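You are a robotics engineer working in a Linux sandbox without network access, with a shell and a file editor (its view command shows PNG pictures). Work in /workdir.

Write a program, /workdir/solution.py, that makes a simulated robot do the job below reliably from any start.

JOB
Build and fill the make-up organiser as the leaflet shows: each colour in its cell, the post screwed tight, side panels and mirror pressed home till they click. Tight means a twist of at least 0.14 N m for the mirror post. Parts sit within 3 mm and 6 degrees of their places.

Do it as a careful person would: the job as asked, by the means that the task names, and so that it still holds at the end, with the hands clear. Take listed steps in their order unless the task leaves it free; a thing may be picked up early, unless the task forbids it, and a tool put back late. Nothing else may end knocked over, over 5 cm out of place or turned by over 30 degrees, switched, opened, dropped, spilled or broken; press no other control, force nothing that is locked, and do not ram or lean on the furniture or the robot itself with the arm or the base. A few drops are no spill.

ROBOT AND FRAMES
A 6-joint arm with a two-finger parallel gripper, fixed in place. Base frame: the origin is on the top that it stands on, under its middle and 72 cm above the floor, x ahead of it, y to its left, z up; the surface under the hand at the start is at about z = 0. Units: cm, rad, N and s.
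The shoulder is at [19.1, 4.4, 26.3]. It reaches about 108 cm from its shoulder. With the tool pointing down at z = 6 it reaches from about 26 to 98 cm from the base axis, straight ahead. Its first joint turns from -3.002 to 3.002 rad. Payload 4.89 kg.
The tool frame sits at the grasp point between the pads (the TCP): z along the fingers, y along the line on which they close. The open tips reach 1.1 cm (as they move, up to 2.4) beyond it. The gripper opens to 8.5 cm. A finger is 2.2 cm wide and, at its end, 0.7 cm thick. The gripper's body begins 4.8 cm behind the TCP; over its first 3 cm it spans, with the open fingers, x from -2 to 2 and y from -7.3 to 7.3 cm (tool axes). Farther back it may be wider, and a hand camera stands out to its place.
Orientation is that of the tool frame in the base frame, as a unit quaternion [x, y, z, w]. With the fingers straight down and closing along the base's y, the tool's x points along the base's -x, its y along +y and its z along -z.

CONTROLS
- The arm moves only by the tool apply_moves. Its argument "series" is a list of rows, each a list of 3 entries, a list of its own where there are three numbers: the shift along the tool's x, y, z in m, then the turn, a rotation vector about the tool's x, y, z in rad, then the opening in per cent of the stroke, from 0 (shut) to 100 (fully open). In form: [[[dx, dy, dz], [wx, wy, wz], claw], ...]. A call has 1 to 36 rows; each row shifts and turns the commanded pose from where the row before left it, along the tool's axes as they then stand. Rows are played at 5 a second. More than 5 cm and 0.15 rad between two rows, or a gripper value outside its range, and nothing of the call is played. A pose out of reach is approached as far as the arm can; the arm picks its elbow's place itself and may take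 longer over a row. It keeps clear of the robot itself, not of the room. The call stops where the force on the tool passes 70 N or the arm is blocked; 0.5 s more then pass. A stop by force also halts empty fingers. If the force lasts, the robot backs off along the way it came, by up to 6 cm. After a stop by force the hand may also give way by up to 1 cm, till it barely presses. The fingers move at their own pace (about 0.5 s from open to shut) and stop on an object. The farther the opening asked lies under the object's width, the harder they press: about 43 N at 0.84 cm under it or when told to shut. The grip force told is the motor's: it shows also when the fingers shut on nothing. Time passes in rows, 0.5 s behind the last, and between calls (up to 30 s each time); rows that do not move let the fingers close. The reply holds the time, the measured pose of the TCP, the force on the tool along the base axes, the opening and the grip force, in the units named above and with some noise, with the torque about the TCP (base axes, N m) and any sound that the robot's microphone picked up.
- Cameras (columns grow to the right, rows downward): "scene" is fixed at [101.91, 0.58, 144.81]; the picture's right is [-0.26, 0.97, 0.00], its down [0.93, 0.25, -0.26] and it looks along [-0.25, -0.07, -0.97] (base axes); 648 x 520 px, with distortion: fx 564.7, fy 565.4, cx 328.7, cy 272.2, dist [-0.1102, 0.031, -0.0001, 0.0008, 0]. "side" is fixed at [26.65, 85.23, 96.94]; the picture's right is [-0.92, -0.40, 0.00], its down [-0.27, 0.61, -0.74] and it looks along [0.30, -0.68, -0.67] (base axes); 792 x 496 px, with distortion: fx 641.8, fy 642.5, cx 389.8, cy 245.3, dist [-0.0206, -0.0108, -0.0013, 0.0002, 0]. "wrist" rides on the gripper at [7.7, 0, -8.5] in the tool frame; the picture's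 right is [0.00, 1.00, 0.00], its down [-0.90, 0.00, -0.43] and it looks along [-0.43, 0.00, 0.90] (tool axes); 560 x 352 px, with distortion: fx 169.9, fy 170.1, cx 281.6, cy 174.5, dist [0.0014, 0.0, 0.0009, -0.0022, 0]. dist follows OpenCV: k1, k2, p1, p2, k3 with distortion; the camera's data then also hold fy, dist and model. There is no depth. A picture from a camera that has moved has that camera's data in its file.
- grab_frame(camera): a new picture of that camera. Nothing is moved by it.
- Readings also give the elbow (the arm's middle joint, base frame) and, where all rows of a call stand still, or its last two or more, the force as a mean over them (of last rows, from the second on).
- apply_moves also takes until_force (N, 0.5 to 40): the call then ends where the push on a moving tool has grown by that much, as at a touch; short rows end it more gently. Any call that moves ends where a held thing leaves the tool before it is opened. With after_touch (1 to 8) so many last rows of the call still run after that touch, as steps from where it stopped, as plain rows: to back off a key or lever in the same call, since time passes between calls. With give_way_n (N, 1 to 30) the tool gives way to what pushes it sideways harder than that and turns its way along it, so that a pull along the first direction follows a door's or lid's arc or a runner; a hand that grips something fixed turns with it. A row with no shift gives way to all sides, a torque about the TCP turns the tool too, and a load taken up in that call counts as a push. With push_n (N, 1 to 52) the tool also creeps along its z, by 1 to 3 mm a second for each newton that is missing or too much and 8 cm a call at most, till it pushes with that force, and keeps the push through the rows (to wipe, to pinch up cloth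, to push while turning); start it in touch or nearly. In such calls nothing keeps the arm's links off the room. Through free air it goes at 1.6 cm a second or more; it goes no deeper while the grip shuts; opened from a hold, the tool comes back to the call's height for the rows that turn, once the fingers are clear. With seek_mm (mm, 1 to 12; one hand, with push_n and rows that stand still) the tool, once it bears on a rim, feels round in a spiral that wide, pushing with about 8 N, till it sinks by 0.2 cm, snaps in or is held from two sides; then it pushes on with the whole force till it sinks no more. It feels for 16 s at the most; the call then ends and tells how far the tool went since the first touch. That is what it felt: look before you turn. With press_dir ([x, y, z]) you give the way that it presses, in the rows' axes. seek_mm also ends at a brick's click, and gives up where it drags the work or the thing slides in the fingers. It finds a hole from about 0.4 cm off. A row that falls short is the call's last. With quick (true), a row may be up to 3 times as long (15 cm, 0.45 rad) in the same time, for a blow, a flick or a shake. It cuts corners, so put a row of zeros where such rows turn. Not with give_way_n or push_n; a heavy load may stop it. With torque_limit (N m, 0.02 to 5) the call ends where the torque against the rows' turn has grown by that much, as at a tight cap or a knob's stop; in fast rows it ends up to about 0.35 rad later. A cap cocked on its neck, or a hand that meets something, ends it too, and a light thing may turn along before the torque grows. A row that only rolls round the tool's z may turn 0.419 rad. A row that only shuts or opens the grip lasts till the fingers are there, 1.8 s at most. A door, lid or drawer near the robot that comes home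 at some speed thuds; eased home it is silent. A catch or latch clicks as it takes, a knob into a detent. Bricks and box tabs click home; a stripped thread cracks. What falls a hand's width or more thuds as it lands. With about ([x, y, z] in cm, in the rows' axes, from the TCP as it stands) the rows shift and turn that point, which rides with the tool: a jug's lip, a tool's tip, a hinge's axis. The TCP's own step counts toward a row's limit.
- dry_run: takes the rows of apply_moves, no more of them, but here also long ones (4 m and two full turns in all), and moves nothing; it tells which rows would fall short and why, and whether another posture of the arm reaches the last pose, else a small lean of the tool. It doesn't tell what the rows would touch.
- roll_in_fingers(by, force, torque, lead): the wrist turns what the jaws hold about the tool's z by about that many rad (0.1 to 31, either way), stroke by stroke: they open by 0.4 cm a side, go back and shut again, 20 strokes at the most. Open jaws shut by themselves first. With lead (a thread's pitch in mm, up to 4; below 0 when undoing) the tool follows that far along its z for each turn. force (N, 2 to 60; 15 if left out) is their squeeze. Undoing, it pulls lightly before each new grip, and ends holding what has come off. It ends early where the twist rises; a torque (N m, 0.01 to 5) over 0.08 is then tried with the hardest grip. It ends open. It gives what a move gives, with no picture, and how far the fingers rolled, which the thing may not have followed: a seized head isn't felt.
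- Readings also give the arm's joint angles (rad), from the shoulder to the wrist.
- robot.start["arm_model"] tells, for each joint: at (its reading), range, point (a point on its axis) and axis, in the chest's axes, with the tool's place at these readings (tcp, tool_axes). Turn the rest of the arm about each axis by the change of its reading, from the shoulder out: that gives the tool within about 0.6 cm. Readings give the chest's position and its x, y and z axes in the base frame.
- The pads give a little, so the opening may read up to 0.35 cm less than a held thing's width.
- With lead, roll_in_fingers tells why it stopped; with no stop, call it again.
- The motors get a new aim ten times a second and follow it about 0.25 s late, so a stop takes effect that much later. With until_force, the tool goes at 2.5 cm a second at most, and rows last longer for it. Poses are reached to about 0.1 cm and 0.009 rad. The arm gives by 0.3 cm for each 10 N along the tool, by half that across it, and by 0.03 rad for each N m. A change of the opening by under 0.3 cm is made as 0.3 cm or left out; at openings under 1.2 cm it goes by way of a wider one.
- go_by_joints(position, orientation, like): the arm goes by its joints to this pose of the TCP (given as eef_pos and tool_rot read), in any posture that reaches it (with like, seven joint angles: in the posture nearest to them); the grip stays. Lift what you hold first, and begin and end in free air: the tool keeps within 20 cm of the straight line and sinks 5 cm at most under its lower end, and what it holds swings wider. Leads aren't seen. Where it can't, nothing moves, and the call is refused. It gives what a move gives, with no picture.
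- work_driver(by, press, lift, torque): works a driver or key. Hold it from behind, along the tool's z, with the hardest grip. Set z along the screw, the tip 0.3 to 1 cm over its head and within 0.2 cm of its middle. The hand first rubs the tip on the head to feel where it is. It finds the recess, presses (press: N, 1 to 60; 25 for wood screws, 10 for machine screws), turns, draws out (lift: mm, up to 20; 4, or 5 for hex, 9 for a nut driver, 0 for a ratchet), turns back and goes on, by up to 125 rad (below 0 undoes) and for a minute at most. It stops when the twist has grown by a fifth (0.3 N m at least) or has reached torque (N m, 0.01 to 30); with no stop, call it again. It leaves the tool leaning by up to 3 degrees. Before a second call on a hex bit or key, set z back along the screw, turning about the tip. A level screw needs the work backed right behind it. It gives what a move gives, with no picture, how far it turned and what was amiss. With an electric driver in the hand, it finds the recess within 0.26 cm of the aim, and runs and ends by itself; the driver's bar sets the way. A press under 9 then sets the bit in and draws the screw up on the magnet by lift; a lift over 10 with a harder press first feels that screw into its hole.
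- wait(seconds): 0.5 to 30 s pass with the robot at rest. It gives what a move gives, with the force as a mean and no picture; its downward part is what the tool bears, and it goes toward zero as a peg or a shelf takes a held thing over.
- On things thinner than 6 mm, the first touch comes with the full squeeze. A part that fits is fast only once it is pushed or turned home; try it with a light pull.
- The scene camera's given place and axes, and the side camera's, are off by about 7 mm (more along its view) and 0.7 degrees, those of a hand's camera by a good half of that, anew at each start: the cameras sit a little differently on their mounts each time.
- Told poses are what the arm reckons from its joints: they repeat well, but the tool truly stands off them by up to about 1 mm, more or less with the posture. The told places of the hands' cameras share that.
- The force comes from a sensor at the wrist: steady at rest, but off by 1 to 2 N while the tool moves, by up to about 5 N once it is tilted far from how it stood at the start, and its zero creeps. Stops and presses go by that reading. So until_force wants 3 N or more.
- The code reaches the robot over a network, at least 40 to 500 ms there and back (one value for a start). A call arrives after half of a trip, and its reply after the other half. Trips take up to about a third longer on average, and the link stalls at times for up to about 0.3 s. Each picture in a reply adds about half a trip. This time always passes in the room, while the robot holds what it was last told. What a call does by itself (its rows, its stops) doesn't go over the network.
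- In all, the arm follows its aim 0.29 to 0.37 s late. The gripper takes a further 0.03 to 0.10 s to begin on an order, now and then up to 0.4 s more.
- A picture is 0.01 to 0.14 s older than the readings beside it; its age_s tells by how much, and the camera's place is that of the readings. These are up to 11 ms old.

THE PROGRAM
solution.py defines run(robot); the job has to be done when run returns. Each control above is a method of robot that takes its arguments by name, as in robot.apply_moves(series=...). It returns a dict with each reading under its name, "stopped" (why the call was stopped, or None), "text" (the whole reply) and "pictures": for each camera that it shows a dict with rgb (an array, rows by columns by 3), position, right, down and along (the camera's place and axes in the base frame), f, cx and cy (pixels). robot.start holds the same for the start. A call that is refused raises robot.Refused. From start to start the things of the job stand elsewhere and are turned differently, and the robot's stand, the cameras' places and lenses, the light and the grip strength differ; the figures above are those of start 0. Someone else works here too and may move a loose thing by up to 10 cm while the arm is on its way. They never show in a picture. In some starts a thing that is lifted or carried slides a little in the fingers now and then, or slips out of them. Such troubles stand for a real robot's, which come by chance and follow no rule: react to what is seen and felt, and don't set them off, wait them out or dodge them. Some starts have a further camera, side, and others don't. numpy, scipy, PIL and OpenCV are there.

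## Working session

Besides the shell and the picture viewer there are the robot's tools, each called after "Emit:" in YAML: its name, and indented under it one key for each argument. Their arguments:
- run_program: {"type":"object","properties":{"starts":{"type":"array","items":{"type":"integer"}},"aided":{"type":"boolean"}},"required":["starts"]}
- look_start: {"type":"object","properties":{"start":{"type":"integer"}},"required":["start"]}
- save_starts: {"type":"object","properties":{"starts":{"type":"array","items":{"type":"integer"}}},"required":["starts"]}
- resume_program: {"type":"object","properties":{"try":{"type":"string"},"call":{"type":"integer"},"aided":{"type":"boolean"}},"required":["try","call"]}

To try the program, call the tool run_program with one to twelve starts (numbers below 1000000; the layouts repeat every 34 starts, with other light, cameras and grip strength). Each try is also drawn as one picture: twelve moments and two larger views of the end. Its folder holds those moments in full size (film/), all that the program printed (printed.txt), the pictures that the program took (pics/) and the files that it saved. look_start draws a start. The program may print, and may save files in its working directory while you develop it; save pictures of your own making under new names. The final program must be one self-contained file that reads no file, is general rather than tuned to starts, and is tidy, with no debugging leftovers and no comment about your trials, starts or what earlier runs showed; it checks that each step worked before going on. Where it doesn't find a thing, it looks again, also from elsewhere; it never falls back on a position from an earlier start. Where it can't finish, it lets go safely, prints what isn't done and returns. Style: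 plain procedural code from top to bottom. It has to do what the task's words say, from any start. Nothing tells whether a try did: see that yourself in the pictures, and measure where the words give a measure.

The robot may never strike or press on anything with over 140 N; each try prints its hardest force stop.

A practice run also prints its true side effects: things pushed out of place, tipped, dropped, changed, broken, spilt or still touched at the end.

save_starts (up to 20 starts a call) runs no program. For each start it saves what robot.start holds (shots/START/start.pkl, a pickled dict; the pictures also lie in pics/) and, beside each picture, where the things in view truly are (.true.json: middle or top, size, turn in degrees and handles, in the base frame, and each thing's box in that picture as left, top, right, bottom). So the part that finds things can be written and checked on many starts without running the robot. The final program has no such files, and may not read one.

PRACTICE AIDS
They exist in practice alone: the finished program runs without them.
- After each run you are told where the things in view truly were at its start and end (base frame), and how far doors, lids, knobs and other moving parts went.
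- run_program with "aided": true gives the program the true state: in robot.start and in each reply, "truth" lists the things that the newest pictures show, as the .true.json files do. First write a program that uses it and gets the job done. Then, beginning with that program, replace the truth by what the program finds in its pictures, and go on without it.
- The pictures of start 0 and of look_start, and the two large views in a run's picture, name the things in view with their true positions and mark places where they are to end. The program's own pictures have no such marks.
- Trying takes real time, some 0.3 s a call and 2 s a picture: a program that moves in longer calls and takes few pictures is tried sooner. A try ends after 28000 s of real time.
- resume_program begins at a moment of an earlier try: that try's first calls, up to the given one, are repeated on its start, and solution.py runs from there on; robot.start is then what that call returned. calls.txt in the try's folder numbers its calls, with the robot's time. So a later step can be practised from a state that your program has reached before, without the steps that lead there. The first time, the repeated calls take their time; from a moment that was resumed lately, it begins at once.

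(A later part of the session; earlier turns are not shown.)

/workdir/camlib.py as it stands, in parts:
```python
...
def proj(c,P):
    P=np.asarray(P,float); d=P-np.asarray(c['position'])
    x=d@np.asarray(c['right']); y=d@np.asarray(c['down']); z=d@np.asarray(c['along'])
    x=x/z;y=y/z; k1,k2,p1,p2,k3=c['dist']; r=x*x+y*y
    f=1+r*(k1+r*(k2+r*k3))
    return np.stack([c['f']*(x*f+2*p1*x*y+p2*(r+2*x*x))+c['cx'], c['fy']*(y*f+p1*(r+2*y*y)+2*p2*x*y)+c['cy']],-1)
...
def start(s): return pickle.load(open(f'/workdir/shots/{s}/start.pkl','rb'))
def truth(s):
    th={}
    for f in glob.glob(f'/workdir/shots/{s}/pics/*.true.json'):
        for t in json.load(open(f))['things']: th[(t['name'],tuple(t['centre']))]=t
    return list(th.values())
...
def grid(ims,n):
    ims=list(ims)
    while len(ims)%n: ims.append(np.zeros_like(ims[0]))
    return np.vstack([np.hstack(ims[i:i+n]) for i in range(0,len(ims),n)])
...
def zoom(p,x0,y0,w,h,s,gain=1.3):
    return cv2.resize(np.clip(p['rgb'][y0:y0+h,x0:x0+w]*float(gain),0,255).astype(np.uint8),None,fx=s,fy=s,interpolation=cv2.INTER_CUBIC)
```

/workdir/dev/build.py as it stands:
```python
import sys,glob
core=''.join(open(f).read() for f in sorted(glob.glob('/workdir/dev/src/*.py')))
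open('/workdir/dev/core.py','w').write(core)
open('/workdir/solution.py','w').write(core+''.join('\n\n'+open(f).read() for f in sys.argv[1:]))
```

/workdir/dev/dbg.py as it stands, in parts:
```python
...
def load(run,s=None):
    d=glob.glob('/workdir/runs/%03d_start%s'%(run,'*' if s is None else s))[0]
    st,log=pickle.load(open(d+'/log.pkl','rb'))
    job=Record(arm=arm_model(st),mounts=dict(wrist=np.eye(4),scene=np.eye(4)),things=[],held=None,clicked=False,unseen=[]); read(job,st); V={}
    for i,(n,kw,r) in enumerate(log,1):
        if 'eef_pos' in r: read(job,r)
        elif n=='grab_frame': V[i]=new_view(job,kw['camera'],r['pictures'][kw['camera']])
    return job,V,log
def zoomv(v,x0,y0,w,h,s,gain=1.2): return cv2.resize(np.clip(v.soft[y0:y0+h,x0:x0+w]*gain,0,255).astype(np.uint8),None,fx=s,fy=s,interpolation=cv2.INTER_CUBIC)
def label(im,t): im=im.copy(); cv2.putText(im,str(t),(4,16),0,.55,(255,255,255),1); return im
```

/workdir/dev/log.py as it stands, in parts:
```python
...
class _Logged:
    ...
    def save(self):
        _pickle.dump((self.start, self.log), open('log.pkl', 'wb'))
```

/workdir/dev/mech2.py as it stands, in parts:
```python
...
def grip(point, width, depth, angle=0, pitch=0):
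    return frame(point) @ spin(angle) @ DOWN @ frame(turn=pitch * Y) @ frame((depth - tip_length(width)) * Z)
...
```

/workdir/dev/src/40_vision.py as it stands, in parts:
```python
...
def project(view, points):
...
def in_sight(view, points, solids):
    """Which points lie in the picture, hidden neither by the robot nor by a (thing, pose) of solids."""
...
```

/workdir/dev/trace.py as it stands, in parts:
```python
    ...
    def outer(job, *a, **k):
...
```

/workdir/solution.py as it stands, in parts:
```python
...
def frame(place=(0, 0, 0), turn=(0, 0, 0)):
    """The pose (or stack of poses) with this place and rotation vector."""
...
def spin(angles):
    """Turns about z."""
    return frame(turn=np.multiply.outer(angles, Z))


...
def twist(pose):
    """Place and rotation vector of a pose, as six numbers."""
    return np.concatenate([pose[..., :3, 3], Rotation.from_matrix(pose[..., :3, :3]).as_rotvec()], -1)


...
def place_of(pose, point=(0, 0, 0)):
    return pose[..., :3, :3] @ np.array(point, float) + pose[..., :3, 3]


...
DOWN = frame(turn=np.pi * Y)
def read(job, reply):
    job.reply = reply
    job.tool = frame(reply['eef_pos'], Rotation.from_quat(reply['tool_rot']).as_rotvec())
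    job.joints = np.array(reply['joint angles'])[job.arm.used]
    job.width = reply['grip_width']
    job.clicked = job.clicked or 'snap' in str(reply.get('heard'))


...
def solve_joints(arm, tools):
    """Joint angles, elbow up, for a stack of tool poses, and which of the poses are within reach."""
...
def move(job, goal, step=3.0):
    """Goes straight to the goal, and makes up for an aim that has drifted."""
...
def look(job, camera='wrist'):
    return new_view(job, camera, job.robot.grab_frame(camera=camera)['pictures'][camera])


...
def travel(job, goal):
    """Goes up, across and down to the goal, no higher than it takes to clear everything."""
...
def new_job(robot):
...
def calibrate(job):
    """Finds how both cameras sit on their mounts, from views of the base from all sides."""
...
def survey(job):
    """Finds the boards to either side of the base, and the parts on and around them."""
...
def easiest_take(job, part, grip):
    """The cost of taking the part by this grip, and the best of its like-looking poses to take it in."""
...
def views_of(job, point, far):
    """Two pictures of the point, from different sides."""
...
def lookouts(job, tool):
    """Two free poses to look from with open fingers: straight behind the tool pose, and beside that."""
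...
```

```bash
cd /workdir/dev; python -c "
from dbg import *
ims=[]
for n in (22,33):
  job,V,log=load(10,n)
  t=[t for t in truth(n) if t['tilt']>100][0]; print(t)
  for i,v in V.items():
    p=project(v,np.array(t['centre'],float))
    if v.camera=='wrist' and in_sight(v,np.array([t['centre']],float),[])[0] and norm(v.pose[:3,3]-t['centre'])<45:
      x,y=np.clip(p.astype(int)-40,0,[480,272]); ims.append(label(zoomv(v,x,y,80,80,4),'%d %d'%(n,i)))
  for c in ('scene','side'):
    s=start(n)['pictures'].get(c)
    if s:
      x,y=np.clip(camlib.proj(s,t['centre']).astype(int)-40,0,[s['rgb'].shape[1]-80,s['rgb'].shape[0]-80]); ims.append(label(camlib.zoom(s,x,y,80,80,4),'%d %s'%(n,c)))
save('/tmp/a.png',grid(ims,4))
for n in range(34):
  if n!=20: print(n,[(t['name'][:5],t['centre'],t['tilt'],round(np.hypot(t['centre'][0]-6,t['centre'][1]))) for t in truth(n) if t['tilt']>3 or np.hypot(t['centre'][0]-6,t['centre'][1])>90])
"
```

```text
{'name': 'nail varnish bottle', 'centre': [105.1, -26.7, 1.2], 'size': [3.1, 3.1, 7.0], 'yaw': 170.0, 'tilt': 119, 'foot_top_z': [-2.4, 4.8], 'box': [216, 378, 241, 404]}
{'name': 'nail varnish bottle', 'centre': [101.1, -22.6, 1.2], 'size': [3.1, 3.1, 7.0], 'yaw': -110.0, 'tilt': 120, 'foot_top_z': [-2.2, 4.5], 'box': [178, 354, 197, 387]}
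0 [('short', [87.3, -41.3, 2.4], 0, 91), ('nail ', [101.5, -40.0, 1.5], 90, 104), ('top p', [53.5, 10.3, 2.4], 14, 49), ('littl', [43.6, 25.6, 2.7], 11, 45)]
1 [('short', [86.2, -41.8, 2.4], 0, 90), ('nail ', [90.8, -34.8, 4.4], 0, 92), ('nail ', [96.6, -29.9, 4.4], 0, 95), ('brush', [27.2, 23.0, 2.4], 90, 31)]
2 [('short', [90.9, -36.9, 2.4], 0, 93), ('nail ', [94.5, -21.3, 4.4], 0, 91), ('top p', [57.0, 20.3, 1.5], 10, 55)]
3 [('short', [87.0, -41.2, 2.4], 0, 91), ('nail ', [93.5, -36.0, 4.4], 0, 95), ('nail ', [98.0, -28.8, 4.4], 0, 96), ('top p', [51.3, 16.2, 2.1], 15, 48), ('littl', [39.4, 26.3, 2.7], 12, 43), ('brush', [27.2, 21.7, 2.4], 90, 30)]
4 [('short', [86.6, -41.5, 2.4], 0, 91), ('nail ', [95.9, -36.2, 4.4], 0, 97), ('top p', [54.7, 14.4, 1.9], 14, 51)]
5 [('short', [87.3, -41.3, 2.4], 0, 91), ('nail ', [76.8, -15.0, 1.5], 90, 72), ('nail ', [94.0, -35.8, 4.4], 0, 95), ('top p', [57.9, 11.0, 1.7], 11, 53), ('littl', [47.0, 25.1, 2.4], 14, 48)]
6 [('short', [87.3, -41.4, 2.4], 0, 91), ('nail ', [94.9, -35.5, 4.4], 0, 96), ('top p', [59.2, 10.2, 1.5], 8, 54), ('littl', [41.1, 30.1, 2.3], 16, 46)]
7 [('short', [87.3, -41.4, 2.4], 0, 91), ('nail ', [77.5, -13.7, 1.5], 90, 73), ('nail ', [98.6, -30.2, 4.4], 0, 97), ('brush', [33.5, 22.3, 4.1], 17, 35)]
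8 [('short', [87.3, -41.3, 2.4], 0, 91), ('nail ', [97.5, -28.9, 4.4], 0, 96), ('top p', [59.1, 11.0, 1.5], 17, 54)]
9 [('short', [86.4, -41.7, 2.4], 0, 91), ('nail ', [97.3, -33.8, 4.4], 0, 97)]
10 [('short', [87.3, -41.3, 2.4], 0, 91), ('nail ', [97.1, -35.1, 4.4], 0, 98), ('nail ', [100.3, -23.9, 1.6], 90, 97), ('littl', [44.5, 26.4, 2.7], 12, 47)]
11 [('nail ', [95.9, -29.6, 4.4], 0, 95), ('top p', [51.4, 15.9, 2.2], 16, 48), ('littl', [41.4, 31.1, 2.4], 11, 47)]
12 [('nail ', [37.9, -95.6, 1.5], 90, 101), ('top p', [43.4, -19.8, 2.0], 15, 42)]
13 [('short', [86.2, -41.4, 2.4], 0, 90), ('nail ', [98.7, -32.6, 4.4], 0, 98), ('nail ', [89.7, -33.9, 4.4], 0, 90), ('top p', [56.5, 8.3, 1.7], 12, 51)]
14 [('short', [86.1, -41.9, 2.4], 0, 90), ('nail ', [92.2, -36.8, 4.4], 0, 94), ('nail ', [88.6, -11.2, 1.5], 90, 83), ('nail ', [96.0, -33.3, 4.4], 0, 96), ('top p', [54.2, 11.0, 2.3], 14, 49)]
15 [('short', [90.9, -37.8, 2.4], 0, 93), ('nail ', [94.4, -22.3, 4.4], 0, 91), ('nail ', [81.2, -10.1, 1.5], 90, 76), ('nail ', [104.4, -27.9, 4.4], 0, 102), ('top p', [56.8, 16.2, 2.3], 10, 53)]
16 [('short', [86.3, -42.3, 2.4], 0, 91), ('nail ', [98.4, -43.0, 1.5], 90, 102), ('top p', [58.0, 9.7, 1.6], 11, 53)]
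17 [('short', [86.9, -41.0, 2.4], 0, 91), ('nail ', [98.4, -31.2, 4.4], 0, 98), ('nail ', [92.3, -34.7, 4.4], 0, 93), ('top p', [59.7, 11.6, 1.4], 10, 55), ('littl', [39.0, 27.0, 2.6], 13, 43), ('brush', [53.5, 24.7, 2.4], 90, 54)]
18 [('short', [86.3, -41.5, 2.4], 0, 90), ('nail ', [95.0, -36.9, 4.4], 0, 96), ('nail ', [96.3, -28.6, 4.4], 0, 95), ('top p', [54.3, 15.4, 1.8], 13, 51)]
19 [('short', [89.4, -38.6, 2.4], 0, 92), ('nail ', [93.6, -23.2, 4.4], 0, 91), ('nail ', [102.6, -29.8, 4.4], 0, 101), ('nail ', [99.0, -33.7, 4.4], 0, 99), ('top p', [58.5, 13.2, 2.0], 14, 54)]
21 [('short', [87.3, -41.3, 2.4], 0, 91), ('nail ', [78.7, -14.1, 1.6], 90, 74), ('nail ', [96.8, -32.0, 4.4], 0, 96), ('top p', [55.5, 10.2, 1.8], 14, 51)]
22 [('short', [87.4, -41.0, 2.4], 0, 91), ('nail ', [105.1, -26.7, 1.2], 119, 103), ('nail ', [95.6, -33.7, 4.4], 0, 96), ('top p', [55.6, 15.7, 1.4], 11, 52)]
23 [('short', [90.9, -37.8, 2.4], 0, 93), ('nail ', [94.4, -22.3, 4.4], 0, 91), ('nail ', [84.2, -6.6, 1.5], 90, 78), ('nail ', [93.8, -30.3, 4.4], 0, 93), ('nail ', [101.7, -29.0, 4.4], 0, 100), ('top p', [59.0, 19.0, 1.7], 14, 56)]
24 [('short', [88.0, -41.1, 2.4], 0, 92), ('nail ', [98.9, -32.1, 4.4], 0, 98), ('nail ', [91.7, -32.0, 4.4], 0, 91), ('top p', [59.5, 10.8, 1.4], 10, 55), ('littl', [44.6, 26.5, 2.6], 14, 47)]
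25 [('short', [87.6, -41.0, 2.4], 0, 91), ('nail ', [91.4, -33.0, 4.4], 0, 92), ('top p', [53.2, 14.2, 2.4], 16, 49), ('littl', [35.8, 22.6, 2.7], 10, 37)]
26 [('short', [86.8, -40.5, 2.4], 0, 90), ('nail ', [95.6, -28.0, 4.4], 0, 94), ('nail ', [105.0, -35.2, 1.5], 90, 105), ('top p', [56.6, 13.2, 1.7], 17, 52), ('littl', [44.4, 26.6, 2.6], 11, 47)]
27 [('short', [90.7, -36.6, 2.4], 0, 92), ('nail ', [94.3, -21.1, 4.4], 0, 91), ('nail ', [108.1, -31.8, 1.5], 90, 107), ('top p', [58.6, 13.1, 2.0], 14, 54)]
28 [('short', [86.6, -42.2, 2.4], 0, 91), ('nail ', [91.2, -34.3, 4.4], 0, 92), ('nail ', [98.8, -31.1, 4.4], 0, 98), ('top p', [50.3, 13.9, 2.4], 12, 46), ('littl', [38.0, 26.5, 2.5], 13, 42)]
29 [('short', [87.8, -41.0, 2.4], 0, 91), ('nail ', [92.1, -31.8, 4.4], 0, 92), ('nail ', [100.2, -31.3, 4.4], 0, 99), ('top p', [58.5, 12.3, 1.5], 10, 54)]
30 [('short', [87.5, -41.5, 2.4], 0, 91), ('nail ', [100.9, -33.1, 4.4], 0, 101), ('littl', [45.4, 25.7, 2.6], 10, 47), ('brush', [27.8, 23.4, 2.4], 90, 32)]
31 [('short', [87.1, -41.1, 2.4], 0, 91), ('nail ', [100.1, -31.4, 4.4], 0, 99), ('nail ', [95.6, -35.7, 4.4], 0, 96), ('nail ', [81.9, -11.7, 1.5], 90, 77), ('top p', [53.5, 10.6, 2.4], 14, 49)]
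32 [('short', [86.2, -42.1, 2.4], 0, 91), ('nail ', [77.3, -14.7, 1.5], 90, 73), ('nail ', [90.8, -34.9, 4.4], 0, 92), ('nail ', [102.7, -38.7, 1.6], 90, 104), ('top p', [56.3, 8.7, 1.7], 12, 51)]
33 [('short', [87.3, -41.3, 2.4], 0, 91), ('nail ', [101.1, -22.6, 1.2], 120, 98), ('nail ', [95.2, -37.6, 4.4], 0, 97), ('nail ', [75.9, -20.6, 3.7], 26, 73), ('top p', [54.6, 16.3, 1.7], 11, 51)]
```

View /tmp/a.png

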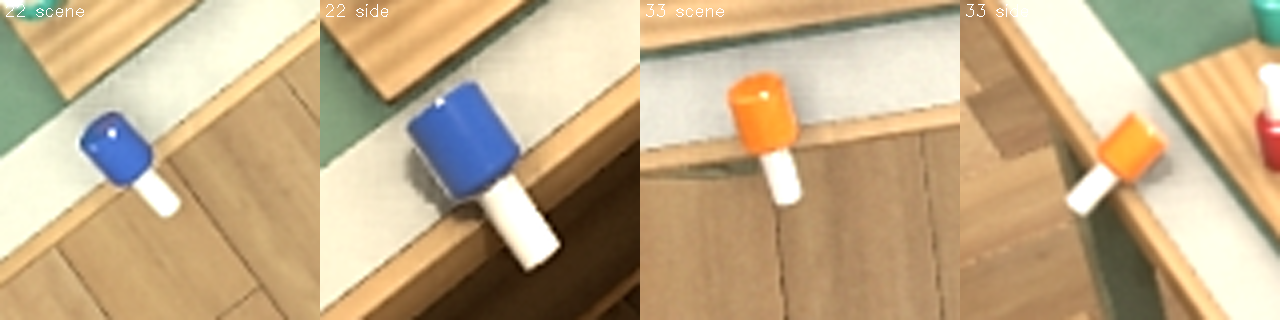

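```bash
cd /workdir/dev; cat > log.py <<'EOF'
import pickle as _pickle, time as _time


class _Abort(BaseException):
    pass


class _Logged:
    MOST_SIM, MOST_REAL = 1500, 3600

    def __init__(self, robot):
        self._robot, self.start, self.Refused, self.log = robot, robot.start, robot.Refused, []
        self.began, self.sim0 = _time.time(), robot.start['time']

    def __getattr__(self, name):
        def call(**kw):
            r = getattr(self._robot, name)(**kw)
            self.log.append((name, kw, dict(r)))
            if (r.get('time') or 0) - self.sim0 > self.MOST_SIM or _time.time() - self.began > self.MOST_REAL:
                raise _Abort('time guard')
            return r
        return call

    def save(self):
        _pickle.dump((self.start, self.log), open('log.pkl', 'wb'))
EOF
cat > look1.py <<'EOF'
np.set_printoptions(suppress=True, linewidth=200, precision=2)
_KINDS = {'long divider': [1], 'left short divider': [2, 3], 'left side panel': [14, 15], 'top panel': [10], 'drawer': [11], 'brush cup': [13], 'ring dish': [12]}


def _probe(job):
    out = []
    for lean in (0, 0.4, 0.8, 1.1, 1.4):
        for az in (0, 0.7):
            d = np.arange(85, 115, 0.25)
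            tools = frame(np.outer(d, X) + (6, 0, 8)) @ spin(az) @ DOWN @ frame(turn=-lean * Y)
            tools = frame(6 * X) @ spin(-0.5) @ frame(-6 * X) @ tools
            q, ok = solve_joints(job.arm, tools)
            lim = d[ok].max()
            first = tools[np.argmin(abs(d - lim + 6))]
            way = tools[1][:3, 3] - tools[0][:3, 3]
            poses = [first] + [frame(way * 2 * k) @ first for k in range(1, 20)]
            steps = twist(inv(np.array([job.aim] + poses[:-1])) @ np.array(poses))
            r = job.robot.dry_run(series=[[(s[:3] / 100).tolist(), s[3:].tolist(), 100] for s in steps])
            out.append('lean %.1f az %.1f model limit %.2f (row 13) q %s: %s' % (lean, az, lim, q[ok][-1], r['text'][:420]))
    open('probe.txt', 'w').write('\n'.join(out))


def run(robot):
    robot = _Logged(robot)
    robot.MOST_SIM = 300
    marks = []
    try:
        job = new_job(robot)
        _probe(job)
        calibrate(job)
        job.surveyed = None
        survey(job)
        marks.append(('survey', len(robot.log), {t.name: (t.pose, t.merit) for t in job.things}))
        truth = {}
        for r in [robot.start] + [r for _, _, r in robot.log]:
            for t in r.get('truth') or []:
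                truth[t['name'], tuple(t['centre'])] = t
        odd = [t for t in truth.values() if t['tilt'] > 20]
        for t in odd:
            views_of(job, np.array(t['centre']) * (1, 1, 0) + 2 * Z, 17)
            marks.append(('odd', len(robot.log), t))
        for part in job.parts:
            if part.pose is None or part.name in ('right short divider', 'right side panel', 'red bottle', 'blue bottle'):
                continue
            try:
                if part.name in ('long divider', 'top panel', 'mirror'):
                    views_of(job, place_of(part.pose, part.middle) * (1, 1, 0) + 2 * Z, 17)
                    marks.append(('locate', len(robot.log), part.name))
                grips = [(easiest_take(job, part, g), g) for g in part.grips[:48:2] + part.grips[1:2] if g.final]
                (cost, pose), grip = min(grips, key=lambda p: p[0][0])
                if cost < np.inf:
                    behind, beside = lookouts(job, pose @ grip.pose)
                    travel(job, beside)
                    look(job)
                    move(job, behind)
                    look(job)
                    marks.append(('take', len(robot.log), part.name))
            except Setback as e:
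                print(part.name, e, len(robot.log))
    except (_Abort, Setback) as e:
        print('ended:', e)
    finally:
        _pickle.dump(marks, open('marks.pkl', 'wb'))
        robot.save()
EOF
python build.py log.py look1.py; python - <<'EOF'
import sys; sys.path[:0]=['/workdir','/workdir/dev']
import solution as S, numpy as np, fake
class F(fake.Fake):
    def dry_run(s,series): 
        return {'text':str(np.abs(np.array([r[0] for r in series])).sum(0))}
r=F(0); job=S.new_job(r); S._probe(job); print(open('probe.txt').read())
EOF
```

```text
lean 0.0 az 0.0 model limit 92.00 (row 13) q [-0.65  1.4   0.21  1.61  1.57 -0.15]: [0.58 0.03 0.21]
lean 0.0 az 0.7 model limit 92.00 (row 13) q [-0.65  1.4   0.21  1.61  1.57 -0.85]: [0.56 0.09 0.21]
lean 0.4 az 0.0 model limit 100.75 (row 13) q [-0.65  1.45  0.24  2.09  1.51 -0.14]: [0.65 0.07 0.25]
lean 0.4 az 0.7 model limit 98.75 (row 13) q [-0.71  1.44  0.24  1.93  1.26 -0.87]: [0.61 0.12 0.24]
lean 0.8 az 0.0 model limit 106.00 (row 13) q [-0.65  1.56  0.25  2.6   1.46 -0.11]: [0.67 0.09 0.28]
lean 0.8 az 0.7 model limit 103.25 (row 13) q [-0.77  1.55  0.2   2.28  0.94 -0.8 ]: [0.63 0.14 0.26]
lean 1.1 az 0.0 model limit 106.75 (row 13) q [-0.66  1.66  0.23  2.98  1.43 -0.07]: [0.66 0.1  0.3 ]
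lean 1.1 az 0.7 model limit 103.25 (row 13) q [-0.81  1.65  0.22  2.67  0.71 -0.63]: [0.62 0.14 0.28]
lean 1.4 az 0.0 model limit 104.25 (row 13) q [-0.67  1.77  0.22  3.38  1.41 -0.03]: [0.61 0.08 0.3 ]
lean 1.4 az 0.7 model limit 98.75 (row 13) q [-0.85  1.75  0.24  3.23  0.54 -0.29]: [0.56 0.12 0.28]
```

Emit:
run_program:
  starts: [34,46,50,56,60,61,66,67,35,41]
  aided: true

```text
start 34: the program ran to its end; ended at 176 s after 86 calls; force stops 0; side effects: none; picture: runs/012_start34/film.png
truly, at the start (base frame, cm): organiser base middle [60.4, -13.6, 1.8], turned 133.0 degrees; long divider middle [76.0, -40.6, 2.4], turned 135.0 degrees; short divider middle [87.3, -41.3, 2.4], turned -135.0 degrees; short divider middle [75.3, -29.3, 2.4], turned -135.0 degrees; nail varnish bottle middle [90.9, -25.8, 4.4], turned 135.0 degrees; nail varnish bottle middle [83.4, -37.5, 4.4], turned 135.0 degrees; nail varnish bottle middle [89.6, -20.6, 4.4], turned 48.0 degrees; nail varnish bottle middle [83.3, -24.7, 4.4], turned 115.0 degrees; nail varnish bottle middle [101.5, -40.0, 1.5], turned -133.0 degrees; nail varnish bottle middle [84.7, -16.5, 4.4], turned -138.0 degrees; top panel middle [53.5, 10.3, 2.4], turned -105.0 degrees; little drawer middle [43.6, 25.6, 2.7], turned 2.0 degrees; ring dish middle [38.8, 10.1, 2.2], turned 137.0 degrees; brush cup middle [34.3, 16.4, 4.5], turned -47.0 degrees; side panel middle [46.6, 2.8, 3.8], turned 137.0 degrees; side panel middle [42.9, 6.2, 3.8], turned 137.0 degrees
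truly, at the end (base frame, cm): organiser base middle [60.4, -13.6, 1.8], turned 133.0 degrees; long divider middle [76.0, -40.6, 2.4], turned 135.0 degrees; short divider middle [87.3, -41.3, 2.4], turned -135.0 degrees; short divider middle [75.3, -29.3, 2.4], turned -135.0 degrees; nail varnish bottle middle [90.9, -25.8, 4.4], turned 135.0 degrees; nail varnish bottle middle [83.4, -37.5, 4.4], turned 135.0 degrees; nail varnish bottle middle [89.6, -20.6, 4.4], turned 48.0 degrees; nail varnish bottle middle [83.3, -24.7, 4.4], turned 115.0 degrees; nail varnish bottle middle [101.5, -40.0, 1.5], turned -133.0 degrees; nail varnish bottle middle [84.7, -16.5, 4.4], turned -138.0 degrees; top panel middle [53.5, 10.3, 2.4], turned -105.0 degrees; little drawer middle [43.6, 25.6, 2.7], turned 2.0 degrees; ring dish middle [38.8, 10.1, 2.2], turned 137.0 degrees; brush cup middle [34.3, 16.4, 4.5], turned -47.0 degrees; side panel middle [46.6, 2.8, 3.8], turned 137.0 degrees; side panel middle [42.9, 6.2, 3.8], turned 137.0 degrees

start 46: the program ran to its end; ended at 191 s after 90 calls; force stops 0; side effects: none; picture: runs/012_start46/film.png
truly, at the start (base frame, cm): organiser base middle [28.1, -47.7, 1.8], turned 89.0 degrees; long divider middle [20.0, -77.5, 2.4], turned 90.0 degrees; short divider middle [27.5, -86.0, 2.4], turned -180.0 degrees; short divider middle [27.5, -69.0, 2.4], turned -180.0 degrees; nail varnish bottle middle [41.0, -77.5, 4.4], turned 90.0 degrees; nail varnish bottle middle [27.5, -80.5, 4.4], turned 90.0 degrees; nail varnish bottle middle [37.9, -95.6, 1.5], turned 180.0 degrees; nail varnish bottle middle [27.5, -74.5, 4.4], turned 90.0 degrees; nail varnish bottle middle [43.3, -70.4, 4.4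], turned 52.0 degrees; nail varnish bottle middle [35.5, -70.9, 4.4], turned -79.0 degrees; top panel middle [43.4, -19.8, 2.0], turned 24.0 degrees; little drawer middle [41.6, -6.3, 2.8], turned -95.0 degrees; ring dish middle [30.7, -15.2, 2.2], turned 89.0 degrees; brush cup middle [27.0, -6.0, 4.5], turned 1.0 degrees; side panel middle [30.5, -25.9, 3.8], turned 89.0 degrees; side panel middle [30.6, -20.9, 3.8], turned 89.0 degrees
truly, at the end (base frame, cm): organiser base middle [28.1, -47.7, 1.8], turned 89.0 degrees; long divider middle [20.0, -77.5, 2.4], turned 90.0 degrees; short divider middle [27.5, -86.0, 2.4], turned -180.0 degrees; short divider middle [27.5, -69.0, 2.4], turned -180.0 degrees; nail varnish bottle middle [41.0, -77.5, 4.4], turned 90.0 degrees; nail varnish bottle middle [27.5, -80.5, 4.4], turned 90.0 degrees; nail varnish bottle middle [37.9, -95.6, 1.5], turned 180.0 degrees; nail varnish bottle middle [27.5, -74.5, 4.4], turned 90.0 degrees; nail varnish bottle middle [43.3, -70.4, 4.4], turned 52.0 degrees; nail varnish bottle middle [35.5, -70.9, 4.4], turned -79.0 degrees; top panel middle [43.4, -19.8, 2.0], turned 24.0 degrees; little drawer middle [41.6, -6.3, 2.8], turned -95.0 degrees; ring dish middle [30.7, -15.2, 2.2], turned 89.0 degrees; brush cup middle [27.0, -6.0, 4.5], turned 1.0 degrees; side panel middle [30.5, -25.9, 3.8], turned 89.0 degrees; side panel middle [30.6, -20.9, 3.8], turned 89.0 degrees
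mirror out of reach 90

start 50: the program ran to its end; ended at 187 s after 98 calls; force stops 0; side effects: none; picture: runs/012_start50/film.png
truly, at the start (base frame, cm): organiser base middle [60.1, -13.4, 1.8], turned 135.0 degrees; long divider middle [75.0, -41.5, 2.4], turned 134.0 degrees; short divider middle [86.3, -42.3, 2.4], turned -136.0 degrees; short divider middle [74.4, -30.2, 2.4], turned -136.0 degrees; nail varnish bottle middle [89.9, -26.8, 4.4], turned 134.0 degrees; nail varnish bottle middle [82.4, -38.4, 4.4], turned 134.0 degrees; nail varnish bottle middle [82.0, -18.4, 4.4], turned -170.0 degrees; nail varnish bottle middle [87.2, -21.1, 4.4], turned 162.0 degrees; nail varnish bottle middle [98.4, -43.0, 1.5], turned 45.0 degrees; nail varnish bottle middle [85.2, -31.5, 4.4], turned 134.0 degrees; top panel middle [58.0, 9.7, 1.6], turned -6.0 degrees; little drawer middle [43.8, 25.1, 2.8], turned -163.0 degrees; ring dish middle [39.1, 11.1, 2.2], turned 135.0 degrees; brush cup middle [35.3, 20.8, 4.5], turned 44.0 degrees; side panel middle [46.7, 3.5, 3.8], turned 135.0 degrees; side panel middle [43.1, 7.1, 3.8], turned 135.0 degrees
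truly, at the end (base frame, cm): organiser base middle [60.1, -13.4, 1.8], turned 135.0 degrees; long divider middle [75.0, -41.5, 2.4], turned 134.0 degrees; short divider middle [86.3, -42.3, 2.4], turned -136.0 degrees; short divider middle [74.4, -30.2, 2.4], turned -136.0 degrees; nail varnish bottle middle [89.9, -26.8, 4.4], turned 134.0 degrees; nail varnish bottle middle [82.4, -38.4, 4.4], turned 134.0 degrees; nail varnish bottle middle [82.0, -18.4, 4.4], turned -170.0 degrees; nail varnish bottle middle [87.2, -21.1, 4.4], turned 162.0 degrees; nail varnish bottle middle [98.4, -43.0, 1.5], turned 45.0 degrees; nail varnish bottle middle [85.2, -31.5, 4.4], turned 134.0 degrees; top panel middle [58.0, 9.7, 1.6], turned -6.0 degrees; little drawer middle [43.8, 25.1, 2.8], turned -163.0 degrees; ring dish middle [39.1, 11.1, 2.2], turned 135.0 degrees; brush cup middle [35.3, 20.8, 4.5], turned 44.0 degrees; side panel middle [46.7, 3.5, 3.8], turned 135.0 degrees; side panel middle [43.1, 7.1, 3.8], turned 135.0 degrees

start 56: the program ran to its end; ended at 145 s after 80 calls; force stops 0; side effects: none; picture: runs/012_start56/film.png
truly, at the start (base frame, cm): organiser base middle [60.1, -13.4, 1.8], turned 135.0 degrees; long divider middle [76.1, -40.3, 2.4], turned 135.0 degrees; short divider middle [87.4, -41.0, 2.4], turned -135.0 degrees; short divider middle [75.3, -29.0, 2.4], turned -135.0 degrees; nail varnish bottle middle [90.9, -25.4, 4.4], turned 135.0 degrees; nail varnish bottle middle [83.5, -37.1, 4.4], turned 135.0 degrees; nail varnish bottle middle [83.2, -17.6, 4.4], turned -109.0 degrees; nail varnish bottle middle [105.1, -26.7, 1.2], turned 170.0 degrees; nail varnish bottle middle [95.6, -33.7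, 4.4], turned 41.0 degrees; nail varnish bottle middle [84.9, -26.2, 4.4], turned 53.0 degrees; top panel middle [55.6, 15.7, 1.4], turned 122.0 degrees; little drawer middle [44.8, 21.7, 2.8], turned -48.0 degrees; ring dish middle [39.1, 11.1, 2.2], turned 135.0 degrees; brush cup middle [32.2, 14.5, 4.5], turned 135.0 degrees; side panel middle [46.7, 3.5, 3.8], turned 135.0 degrees; side panel middle [43.1, 7.1, 3.8], turned 135.0 degrees
truly, at the end (base frame, cm): organiser base middle [58.4, -18.3, 1.8], turned 136.0 degrees; long divider middle [76.1, -40.3, 2.4], turned 135.0 degrees; short divider middle [87.4, -41.0, 2.4], turned -135.0 degrees; short divider middle [75.3, -29.0, 2.4], turned -135.0 degrees; nail varnish bottle middle [90.9, -25.4, 4.4], turned 135.0 degrees; nail varnish bottle middle [83.5, -37.1, 4.4], turned 135.0 degrees; nail varnish bottle middle [83.2, -17.6, 4.4], turned -109.0 degrees; nail varnish bottle middle [105.1, -26.7, 1.2], turned 170.0 degrees; nail varnish bottle middle [95.6, -33.7, 4.4], turned 41.0 degrees; nail varnish bottle middle [84.9, -26.2, 4.4], turned 53.0 degrees; top panel middle [55.6, 15.7, 1.4], turned 122.0 degrees; little drawer middle [44.8, 21.7, 2.8], turned -48.0 degrees; ring dish middle [39.1, 11.1, 2.2], turned 135.0 degrees; brush cup middle [32.2, 14.5, 4.5], turned 135.0 degrees; side panel middle [46.7, 3.5, 3.8], turned 135.0 degrees; side panel middle [43.1, 7.1, 3.8], turned 135.0 degrees

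start 60: the program ran to its end; ended at 152 s after 91 calls; force stops 0; side effects: none; picture: runs/012_start60/film.png
truly, at the start (base frame, cm): organiser base middle [60.1, -13.4, 1.8], turned 135.0 degrees; long divider middle [75.4, -40.0, 2.4], turned 136.0 degrees; short divider middle [86.8, -40.5, 2.4], turned -134.0 degrees; short divider middle [74.5, -28.7, 2.4], turned -134.0 degrees; nail varnish bottle middle [90.0, -24.9, 4.4], turned 136.0 degrees; nail varnish bottle middle [82.8, -36.7, 4.4], turned 136.0 degrees; nail varnish bottle middle [95.6, -28.0, 4.4], turned 32.0 degrees; nail varnish bottle middle [86.7, -30.9, 4.4], turned -150.0 degrees; nail varnish bottle middle [105.0, -35.2, 1.5], turned 46.0 degrees; nail varnish bottle middle [84.5, -19.6, 4.4], turned -138.0 degrees; top panel middle [56.6, 13.2, 1.7], turned 139.0 degrees; little drawer middle [44.4, 26.6, 2.6], turned -63.0 degrees; ring dish middle [39.1, 11.1, 2.2], turned 135.0 degrees; brush cup middle [32.2, 14.5, 4.5], turned 135.0 degrees; side panel middle [46.7, 3.5, 3.8], turned 135.0 degrees; side panel middle [43.1, 7.1, 3.8], turned 135.0 degrees
truly, at the end (base frame, cm): organiser base middle [60.1, -13.4, 1.8], turned 135.0 degrees; long divider middle [75.4, -40.0, 2.4], turned 136.0 degrees; short divider middle [86.8, -40.5, 2.4], turned -134.0 degrees; short divider middle [74.5, -28.7, 2.4], turned -134.0 degrees; nail varnish bottle middle [90.0, -24.9, 4.4], turned 136.0 degrees; nail varnish bottle middle [82.8, -36.7, 4.4], turned 136.0 degrees; nail varnish bottle middle [95.6, -28.0, 4.4], turned 32.0 degrees; nail varnish bottle middle [86.7, -30.9, 4.4], turned -150.0 degrees; nail varnish bottle middle [105.0, -35.2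, 1.5], turned 46.0 degrees; nail varnish bottle middle [84.5, -19.6, 4.4], turned -138.0 degrees; top panel middle [56.6, 13.2, 1.7], turned 139.0 degrees; little drawer middle [44.4, 26.6, 2.6], turned -63.0 degrees; ring dish middle [39.1, 11.1, 2.2], turned 135.0 degrees; brush cup middle [32.2, 14.5, 4.5], turned 135.0 degrees; side panel middle [46.7, 3.5, 3.8], turned 135.0 degrees; side panel middle [43.1, 7.1, 3.8], turned 135.0 degrees

start 61: the program ran to its end; ended at 160 s after 90 calls; force stops 0; side effects: none; picture: runs/012_start61/film.png
truly, at the start (base frame, cm): organiser base middle [64.2, -10.6, 1.8], turned 136.0 degrees; long divider middle [79.4, -35.9, 2.4], turned 135.0 degrees; short divider middle [90.7, -36.7, 2.4], turned -135.0 degrees; short divider middle [78.7, -24.6, 2.4], turned -135.0 degrees; nail varnish bottle middle [94.3, -21.1, 4.4], turned 135.0 degrees; nail varnish bottle middle [86.8, -32.8, 4.4], turned 135.0 degrees; nail varnish bottle middle [90.4, -26.2, 4.4], turned -155.0 degrees; nail varnish bottle middle [82.6, -28.5, 4.4], turned 135.0 degrees; nail varnish bottle middle [91.2, -13.3, 4.4], turned 25.0 degrees; nail varnish bottle middle [108.1, -31.8, 1.5], turned 45.0 degrees; top panel middle [58.6, 13.1, 2.0], turned 38.0 degrees; little drawer middle [46.0, 23.8, 2.8], turned -130.0 degrees; ring dish middle [42.6, 14.6, 2.2], turned 135.0 degrees; brush cup middle [35.7, 18.0, 4.5], turned 135.0 degrees; side panel middle [50.2, 7.1, 3.8], turned 135.0 degrees; side panel middle [46.7, 10.6, 3.8], turned 135.0 degrees
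truly, at the end (base frame, cm): organiser base middle [64.2, -10.6, 1.8], turned 136.0 degrees; long divider middle [79.4, -35.9, 2.4], turned 135.0 degrees; short divider middle [90.7, -36.7, 2.4], turned -135.0 degrees; short divider middle [78.7, -24.6, 2.4], turned -135.0 degrees; nail varnish bottle middle [94.3, -21.1, 4.4], turned 135.0 degrees; nail varnish bottle middle [86.8, -32.8, 4.4], turned 135.0 degrees; nail varnish bottle middle [90.4, -26.2, 4.4], turned -155.0 degrees; nail varnish bottle middle [82.6, -28.5, 4.4], turned 135.0 degrees; nail varnish bottle middle [91.2, -13.3, 4.4], turned 25.0 degrees; nail varnish bottle middle [108.1, -31.8, 1.5], turned 45.0 degrees; top panel middle [58.6, 13.1, 2.0], turned 38.0 degrees; little drawer middle [46.0, 23.8, 2.8], turned -130.0 degrees; ring dish middle [42.6, 14.6, 2.2], turned 135.0 degrees; brush cup middle [35.7, 18.0, 4.5], turned 135.0 degrees; side panel middle [50.2, 7.1, 3.8], turned 135.0 degrees; side panel middle [46.7, 10.6, 3.8], turned 135.0 degrees

start 66: the program ran to its end; ended at 189 s after 94 calls; force stops 0; side effects: none; picture: runs/012_start66/film.png
truly, at the start (base frame, cm): organiser base middle [60.1, -13.7, 1.8], turned 136.0 degrees; long divider middle [74.9, -41.0, 2.4], turned 133.0 degrees; short divider middle [86.2, -42.1, 2.4], turned -137.0 degrees; short divider middle [74.6, -29.7, 2.4], turned -137.0 degrees; nail varnish bottle middle [90.3, -26.7, 4.4], turned 133.0 degrees; nail varnish bottle middle [82.4, -38.1, 4.4], turned 133.0 degrees; nail varnish bottle middle [77.3, -14.6, 1.5], turned -140.0 degrees; nail varnish bottle middle [78.4, -33.7, 4.4], turned 133.0 degrees; nail varnish bottle middle [90.8, -34.9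, 4.4], turned -141.0 degrees; nail varnish bottle middle [102.7, -38.7, 1.6], turned 41.0 degrees; top panel middle [56.3, 8.7, 1.7], turned -55.0 degrees; little drawer middle [39.3, 25.3, 2.8], turned -99.0 degrees; ring dish middle [39.1, 11.1, 2.2], turned 135.0 degrees; brush cup middle [31.3, 13.4, 4.5], turned -132.0 degrees; side panel middle [46.7, 3.5, 3.8], turned 135.0 degrees; side panel middle [43.1, 7.1, 3.8], turned 135.0 degrees
truly, at the end (base frame, cm): organiser base middle [60.1, -13.7, 1.8], turned 136.0 degrees; long divider middle [74.9, -41.0, 2.4], turned 133.0 degrees; short divider middle [86.2, -42.1, 2.4], turned -137.0 degrees; short divider middle [74.6, -29.7, 2.4], turned -137.0 degrees; nail varnish bottle middle [90.3, -26.7, 4.4], turned 133.0 degrees; nail varnish bottle middle [82.4, -38.1, 4.4], turned 133.0 degrees; nail varnish bottle middle [77.3, -14.6, 1.5], turned -140.0 degrees; nail varnish bottle middle [78.4, -33.7, 4.4], turned 133.0 degrees; nail varnish bottle middle [90.8, -34.9, 4.4], turned -141.0 degrees; nail varnish bottle middle [102.7, -38.7, 1.6], turned 41.0 degrees; top panel middle [56.3, 8.7, 1.7], turned -55.0 degrees; little drawer middle [39.3, 25.3, 2.8], turned -99.0 degrees; ring dish middle [39.1, 11.1, 2.2], turned 135.0 degrees; brush cup middle [31.3, 13.4, 4.5], turned -132.0 degrees; side panel middle [46.7, 3.5, 3.8], turned 135.0 degrees; side panel middle [43.1, 7.1, 3.8], turned 135.0 degrees

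start 67: the program ran to its end; ended at 196 s after 98 calls; force stops 0; side effects: none; picture: runs/012_start67/film.png
truly, at the start (base frame, cm): organiser base middle [60.1, -13.4, 1.8], turned 135.0 degrees; long divider middle [76.0, -40.7, 2.4], turned 135.0 degrees; short divider middle [87.3, -41.4, 2.4], turned -135.0 degrees; short divider middle [75.3, -29.3, 2.4], turned -135.0 degrees; nail varnish bottle middle [90.9, -25.8, 4.4], turned 135.0 degrees; nail varnish bottle middle [83.4, -37.5, 4.4], turned 135.0 degrees; nail varnish bottle middle [101.1, -22.6, 1.2], turned -110.0 degrees; nail varnish bottle middle [79.2, -33.2, 4.4], turned 135.0 degrees; nail varnish bottle middle [95.2, -37.6, 4.4], turned 10.0 degrees; nail varnish bottle middle [75.9, -20.6, 3.7], turned 126.0 degrees; top panel middle [54.6, 16.2, 1.7], turned -103.0 degrees; little drawer middle [38.6, 23.4, 2.8], turned -80.0 degrees; ring dish middle [39.1, 11.1, 2.2], turned 135.0 degrees; brush cup middle [32.2, 14.5, 4.5], turned 135.0 degrees; side panel middle [46.7, 3.5, 3.8], turned 135.0 degrees; side panel middle [43.1, 7.1, 3.8], turned 135.0 degrees
truly, at the end (base frame, cm): organiser base middle [60.1, -13.4, 1.8], turned 135.0 degrees; long divider middle [76.0, -40.7, 2.4], turned 135.0 degrees; short divider middle [87.3, -41.4, 2.4], turned -135.0 degrees; short divider middle [75.3, -29.3, 2.4], turned -135.0 degrees; nail varnish bottle middle [90.9, -25.8, 4.4], turned 135.0 degrees; nail varnish bottle middle [83.4, -37.5, 4.4], turned 135.0 degrees; nail varnish bottle middle [101.1, -22.6, 1.2], turned -110.0 degrees; nail varnish bottle middle [79.2, -33.2, 4.4], turned 135.0 degrees; nail varnish bottle middle [95.2, -37.6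, 4.4], turned 10.0 degrees; nail varnish bottle middle [75.9, -20.6, 3.7], turned 126.0 degrees; top panel middle [54.6, 16.2, 1.7], turned -103.0 degrees; little drawer middle [38.6, 23.4, 2.8], turned -80.0 degrees; ring dish middle [39.1, 11.1, 2.2], turned 135.0 degrees; brush cup middle [32.2, 14.5, 4.5], turned 135.0 degrees; side panel middle [46.7, 3.5, 3.8], turned 135.0 degrees; side panel middle [43.1, 7.1, 3.8], turned 135.0 degrees

start 35: the program ran to its end; ended at 203 s after 109 calls; force stops 0; side effects: none; picture: runs/012_start35/film.png
truly, at the start (base frame, cm): organiser base middle [60.1, -13.4, 1.8], turned 135.0 degrees; long divider middle [74.9, -41.3, 2.4], turned 136.0 degrees; short divider middle [86.2, -41.8, 2.4], turned -134.0 degrees; short divider middle [73.9, -30.0, 2.4], turned -134.0 degrees; nail varnish bottle middle [89.4, -26.1, 4.4], turned 136.0 degrees; nail varnish bottle middle [82.3, -38.0, 4.4], turned 136.0 degrees; nail varnish bottle middle [90.8, -34.8, 4.4], turned 98.0 degrees; nail varnish bottle middle [77.9, -33.8, 4.4], turned 136.0 degrees; nail varnish bottle middle [86.0, -19.1, 4.4], turned -24.0 degrees; nail varnish bottle middle [96.6, -29.9, 4.4], turned 86.0 degrees; top panel middle [52.9, 11.5, 2.4], turned -16.0 degrees; little drawer middle [41.0, 24.3, 2.8], turned 133.0 degrees; ring dish middle [38.7, 10.4, 2.2], turned 137.0 degrees; brush cup middle [27.2, 23.0, 2.4], turned 42.0 degrees; side panel middle [46.5, 3.1, 3.8], turned 137.0 degrees; side panel middle [42.9, 6.5, 3.8], turned 137.0 degrees
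truly, at the end (base frame, cm): organiser base middle [60.1, -13.4, 1.8], turned 135.0 degrees; long divider middle [74.9, -41.3, 2.4], turned 136.0 degrees; short divider middle [86.2, -41.8, 2.4], turned -134.0 degrees; short divider middle [73.9, -30.0, 2.4], turned -134.0 degrees; nail varnish bottle middle [89.4, -26.1, 4.4], turned 136.0 degrees; nail varnish bottle middle [82.3, -38.0, 4.4], turned 136.0 degrees; nail varnish bottle middle [90.8, -34.8, 4.4], turned 98.0 degrees; nail varnish bottle middle [77.9, -33.8, 4.4], turned 136.0 degrees; nail varnish bottle middle [86.0, -19.1, 4.4], turned -24.0 degrees; nail varnish bottle middle [96.6, -29.9, 4.4], turned 86.0 degrees; top panel middle [52.9, 11.5, 2.4], turned -16.0 degrees; little drawer middle [41.0, 24.3, 2.8], turned 133.0 degrees; ring dish middle [38.7, 10.4, 2.2], turned 137.0 degrees; brush cup middle [27.2, 23.0, 2.4], turned 42.0 degrees; side panel middle [46.5, 3.1, 3.8], turned 137.0 degrees; side panel middle [42.9, 6.5, 3.8], turned 137.0 degrees

start 41: the program ran to its end; ended at 208 s after 90 calls; force stops 0; side effects: none; picture: runs/012_start41/film.png
truly, at the start (base frame, cm): organiser base middle [61.1, -14.7, 1.8], turned 134.0 degrees; long divider middle [76.0, -40.7, 2.4], turned 135.0 degrees; short divider middle [87.3, -41.4, 2.4], turned -135.0 degrees; short divider middle [75.3, -29.3, 2.4], turned -135.0 degrees; nail varnish bottle middle [90.9, -25.8, 4.4], turned 135.0 degrees; nail varnish bottle middle [83.4, -37.5, 4.4], turned 135.0 degrees; nail varnish bottle middle [77.5, -13.7, 1.5], turned -135.0 degrees; nail varnish bottle middle [79.2, -33.2, 4.4], turned 135.0 degrees; nail varnish bottle middle [98.6, -30.2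, 4.4], turned -56.0 degrees; nail varnish bottle middle [83.7, -28.6, 4.4], turned 49.0 degrees; top panel middle [58.1, 10.8, 1.6], turned -99.0 degrees; little drawer middle [46.9, 22.1, 2.8], turned -159.0 degrees; ring dish middle [38.8, 10.3, 2.2], turned 136.0 degrees; brush cup middle [33.5, 22.3, 4.1], turned 108.0 degrees; side panel middle [46.5, 2.9, 3.8], turned 136.0 degrees; side panel middle [42.9, 6.4, 3.8], turned 136.0 degrees
truly, at the end (base frame, cm): organiser base middle [61.1, -14.7, 1.8], turned 134.0 degrees; long divider middle [76.0, -40.7, 2.4], turned 135.0 degrees; short divider middle [87.3, -41.4, 2.4], turned -135.0 degrees; short divider middle [75.3, -29.3, 2.4], turned -135.0 degrees; nail varnish bottle middle [90.9, -25.8, 4.4], turned 135.0 degrees; nail varnish bottle middle [83.4, -37.5, 4.4], turned 135.0 degrees; nail varnish bottle middle [77.5, -13.7, 1.5], turned -135.0 degrees; nail varnish bottle middle [79.2, -33.2, 4.4], turned 135.0 degrees; nail varnish bottle middle [98.6, -30.2, 4.4], turned -56.0 degrees; nail varnish bottle middle [83.7, -28.6, 4.4], turned 49.0 degrees; top panel middle [58.1, 10.8, 1.6], turned -99.0 degrees; little drawer middle [46.9, 22.1, 2.8], turned -159.0 degrees; ring dish middle [38.8, 10.3, 2.2], turned 136.0 degrees; brush cup middle [33.5, 22.3, 4.1], turned 108.0 degrees; side panel middle [46.5, 2.9, 3.8], turned 136.0 degrees; side panel middle [42.9, 6.4, 3.8], turned 136.0 degrees
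```

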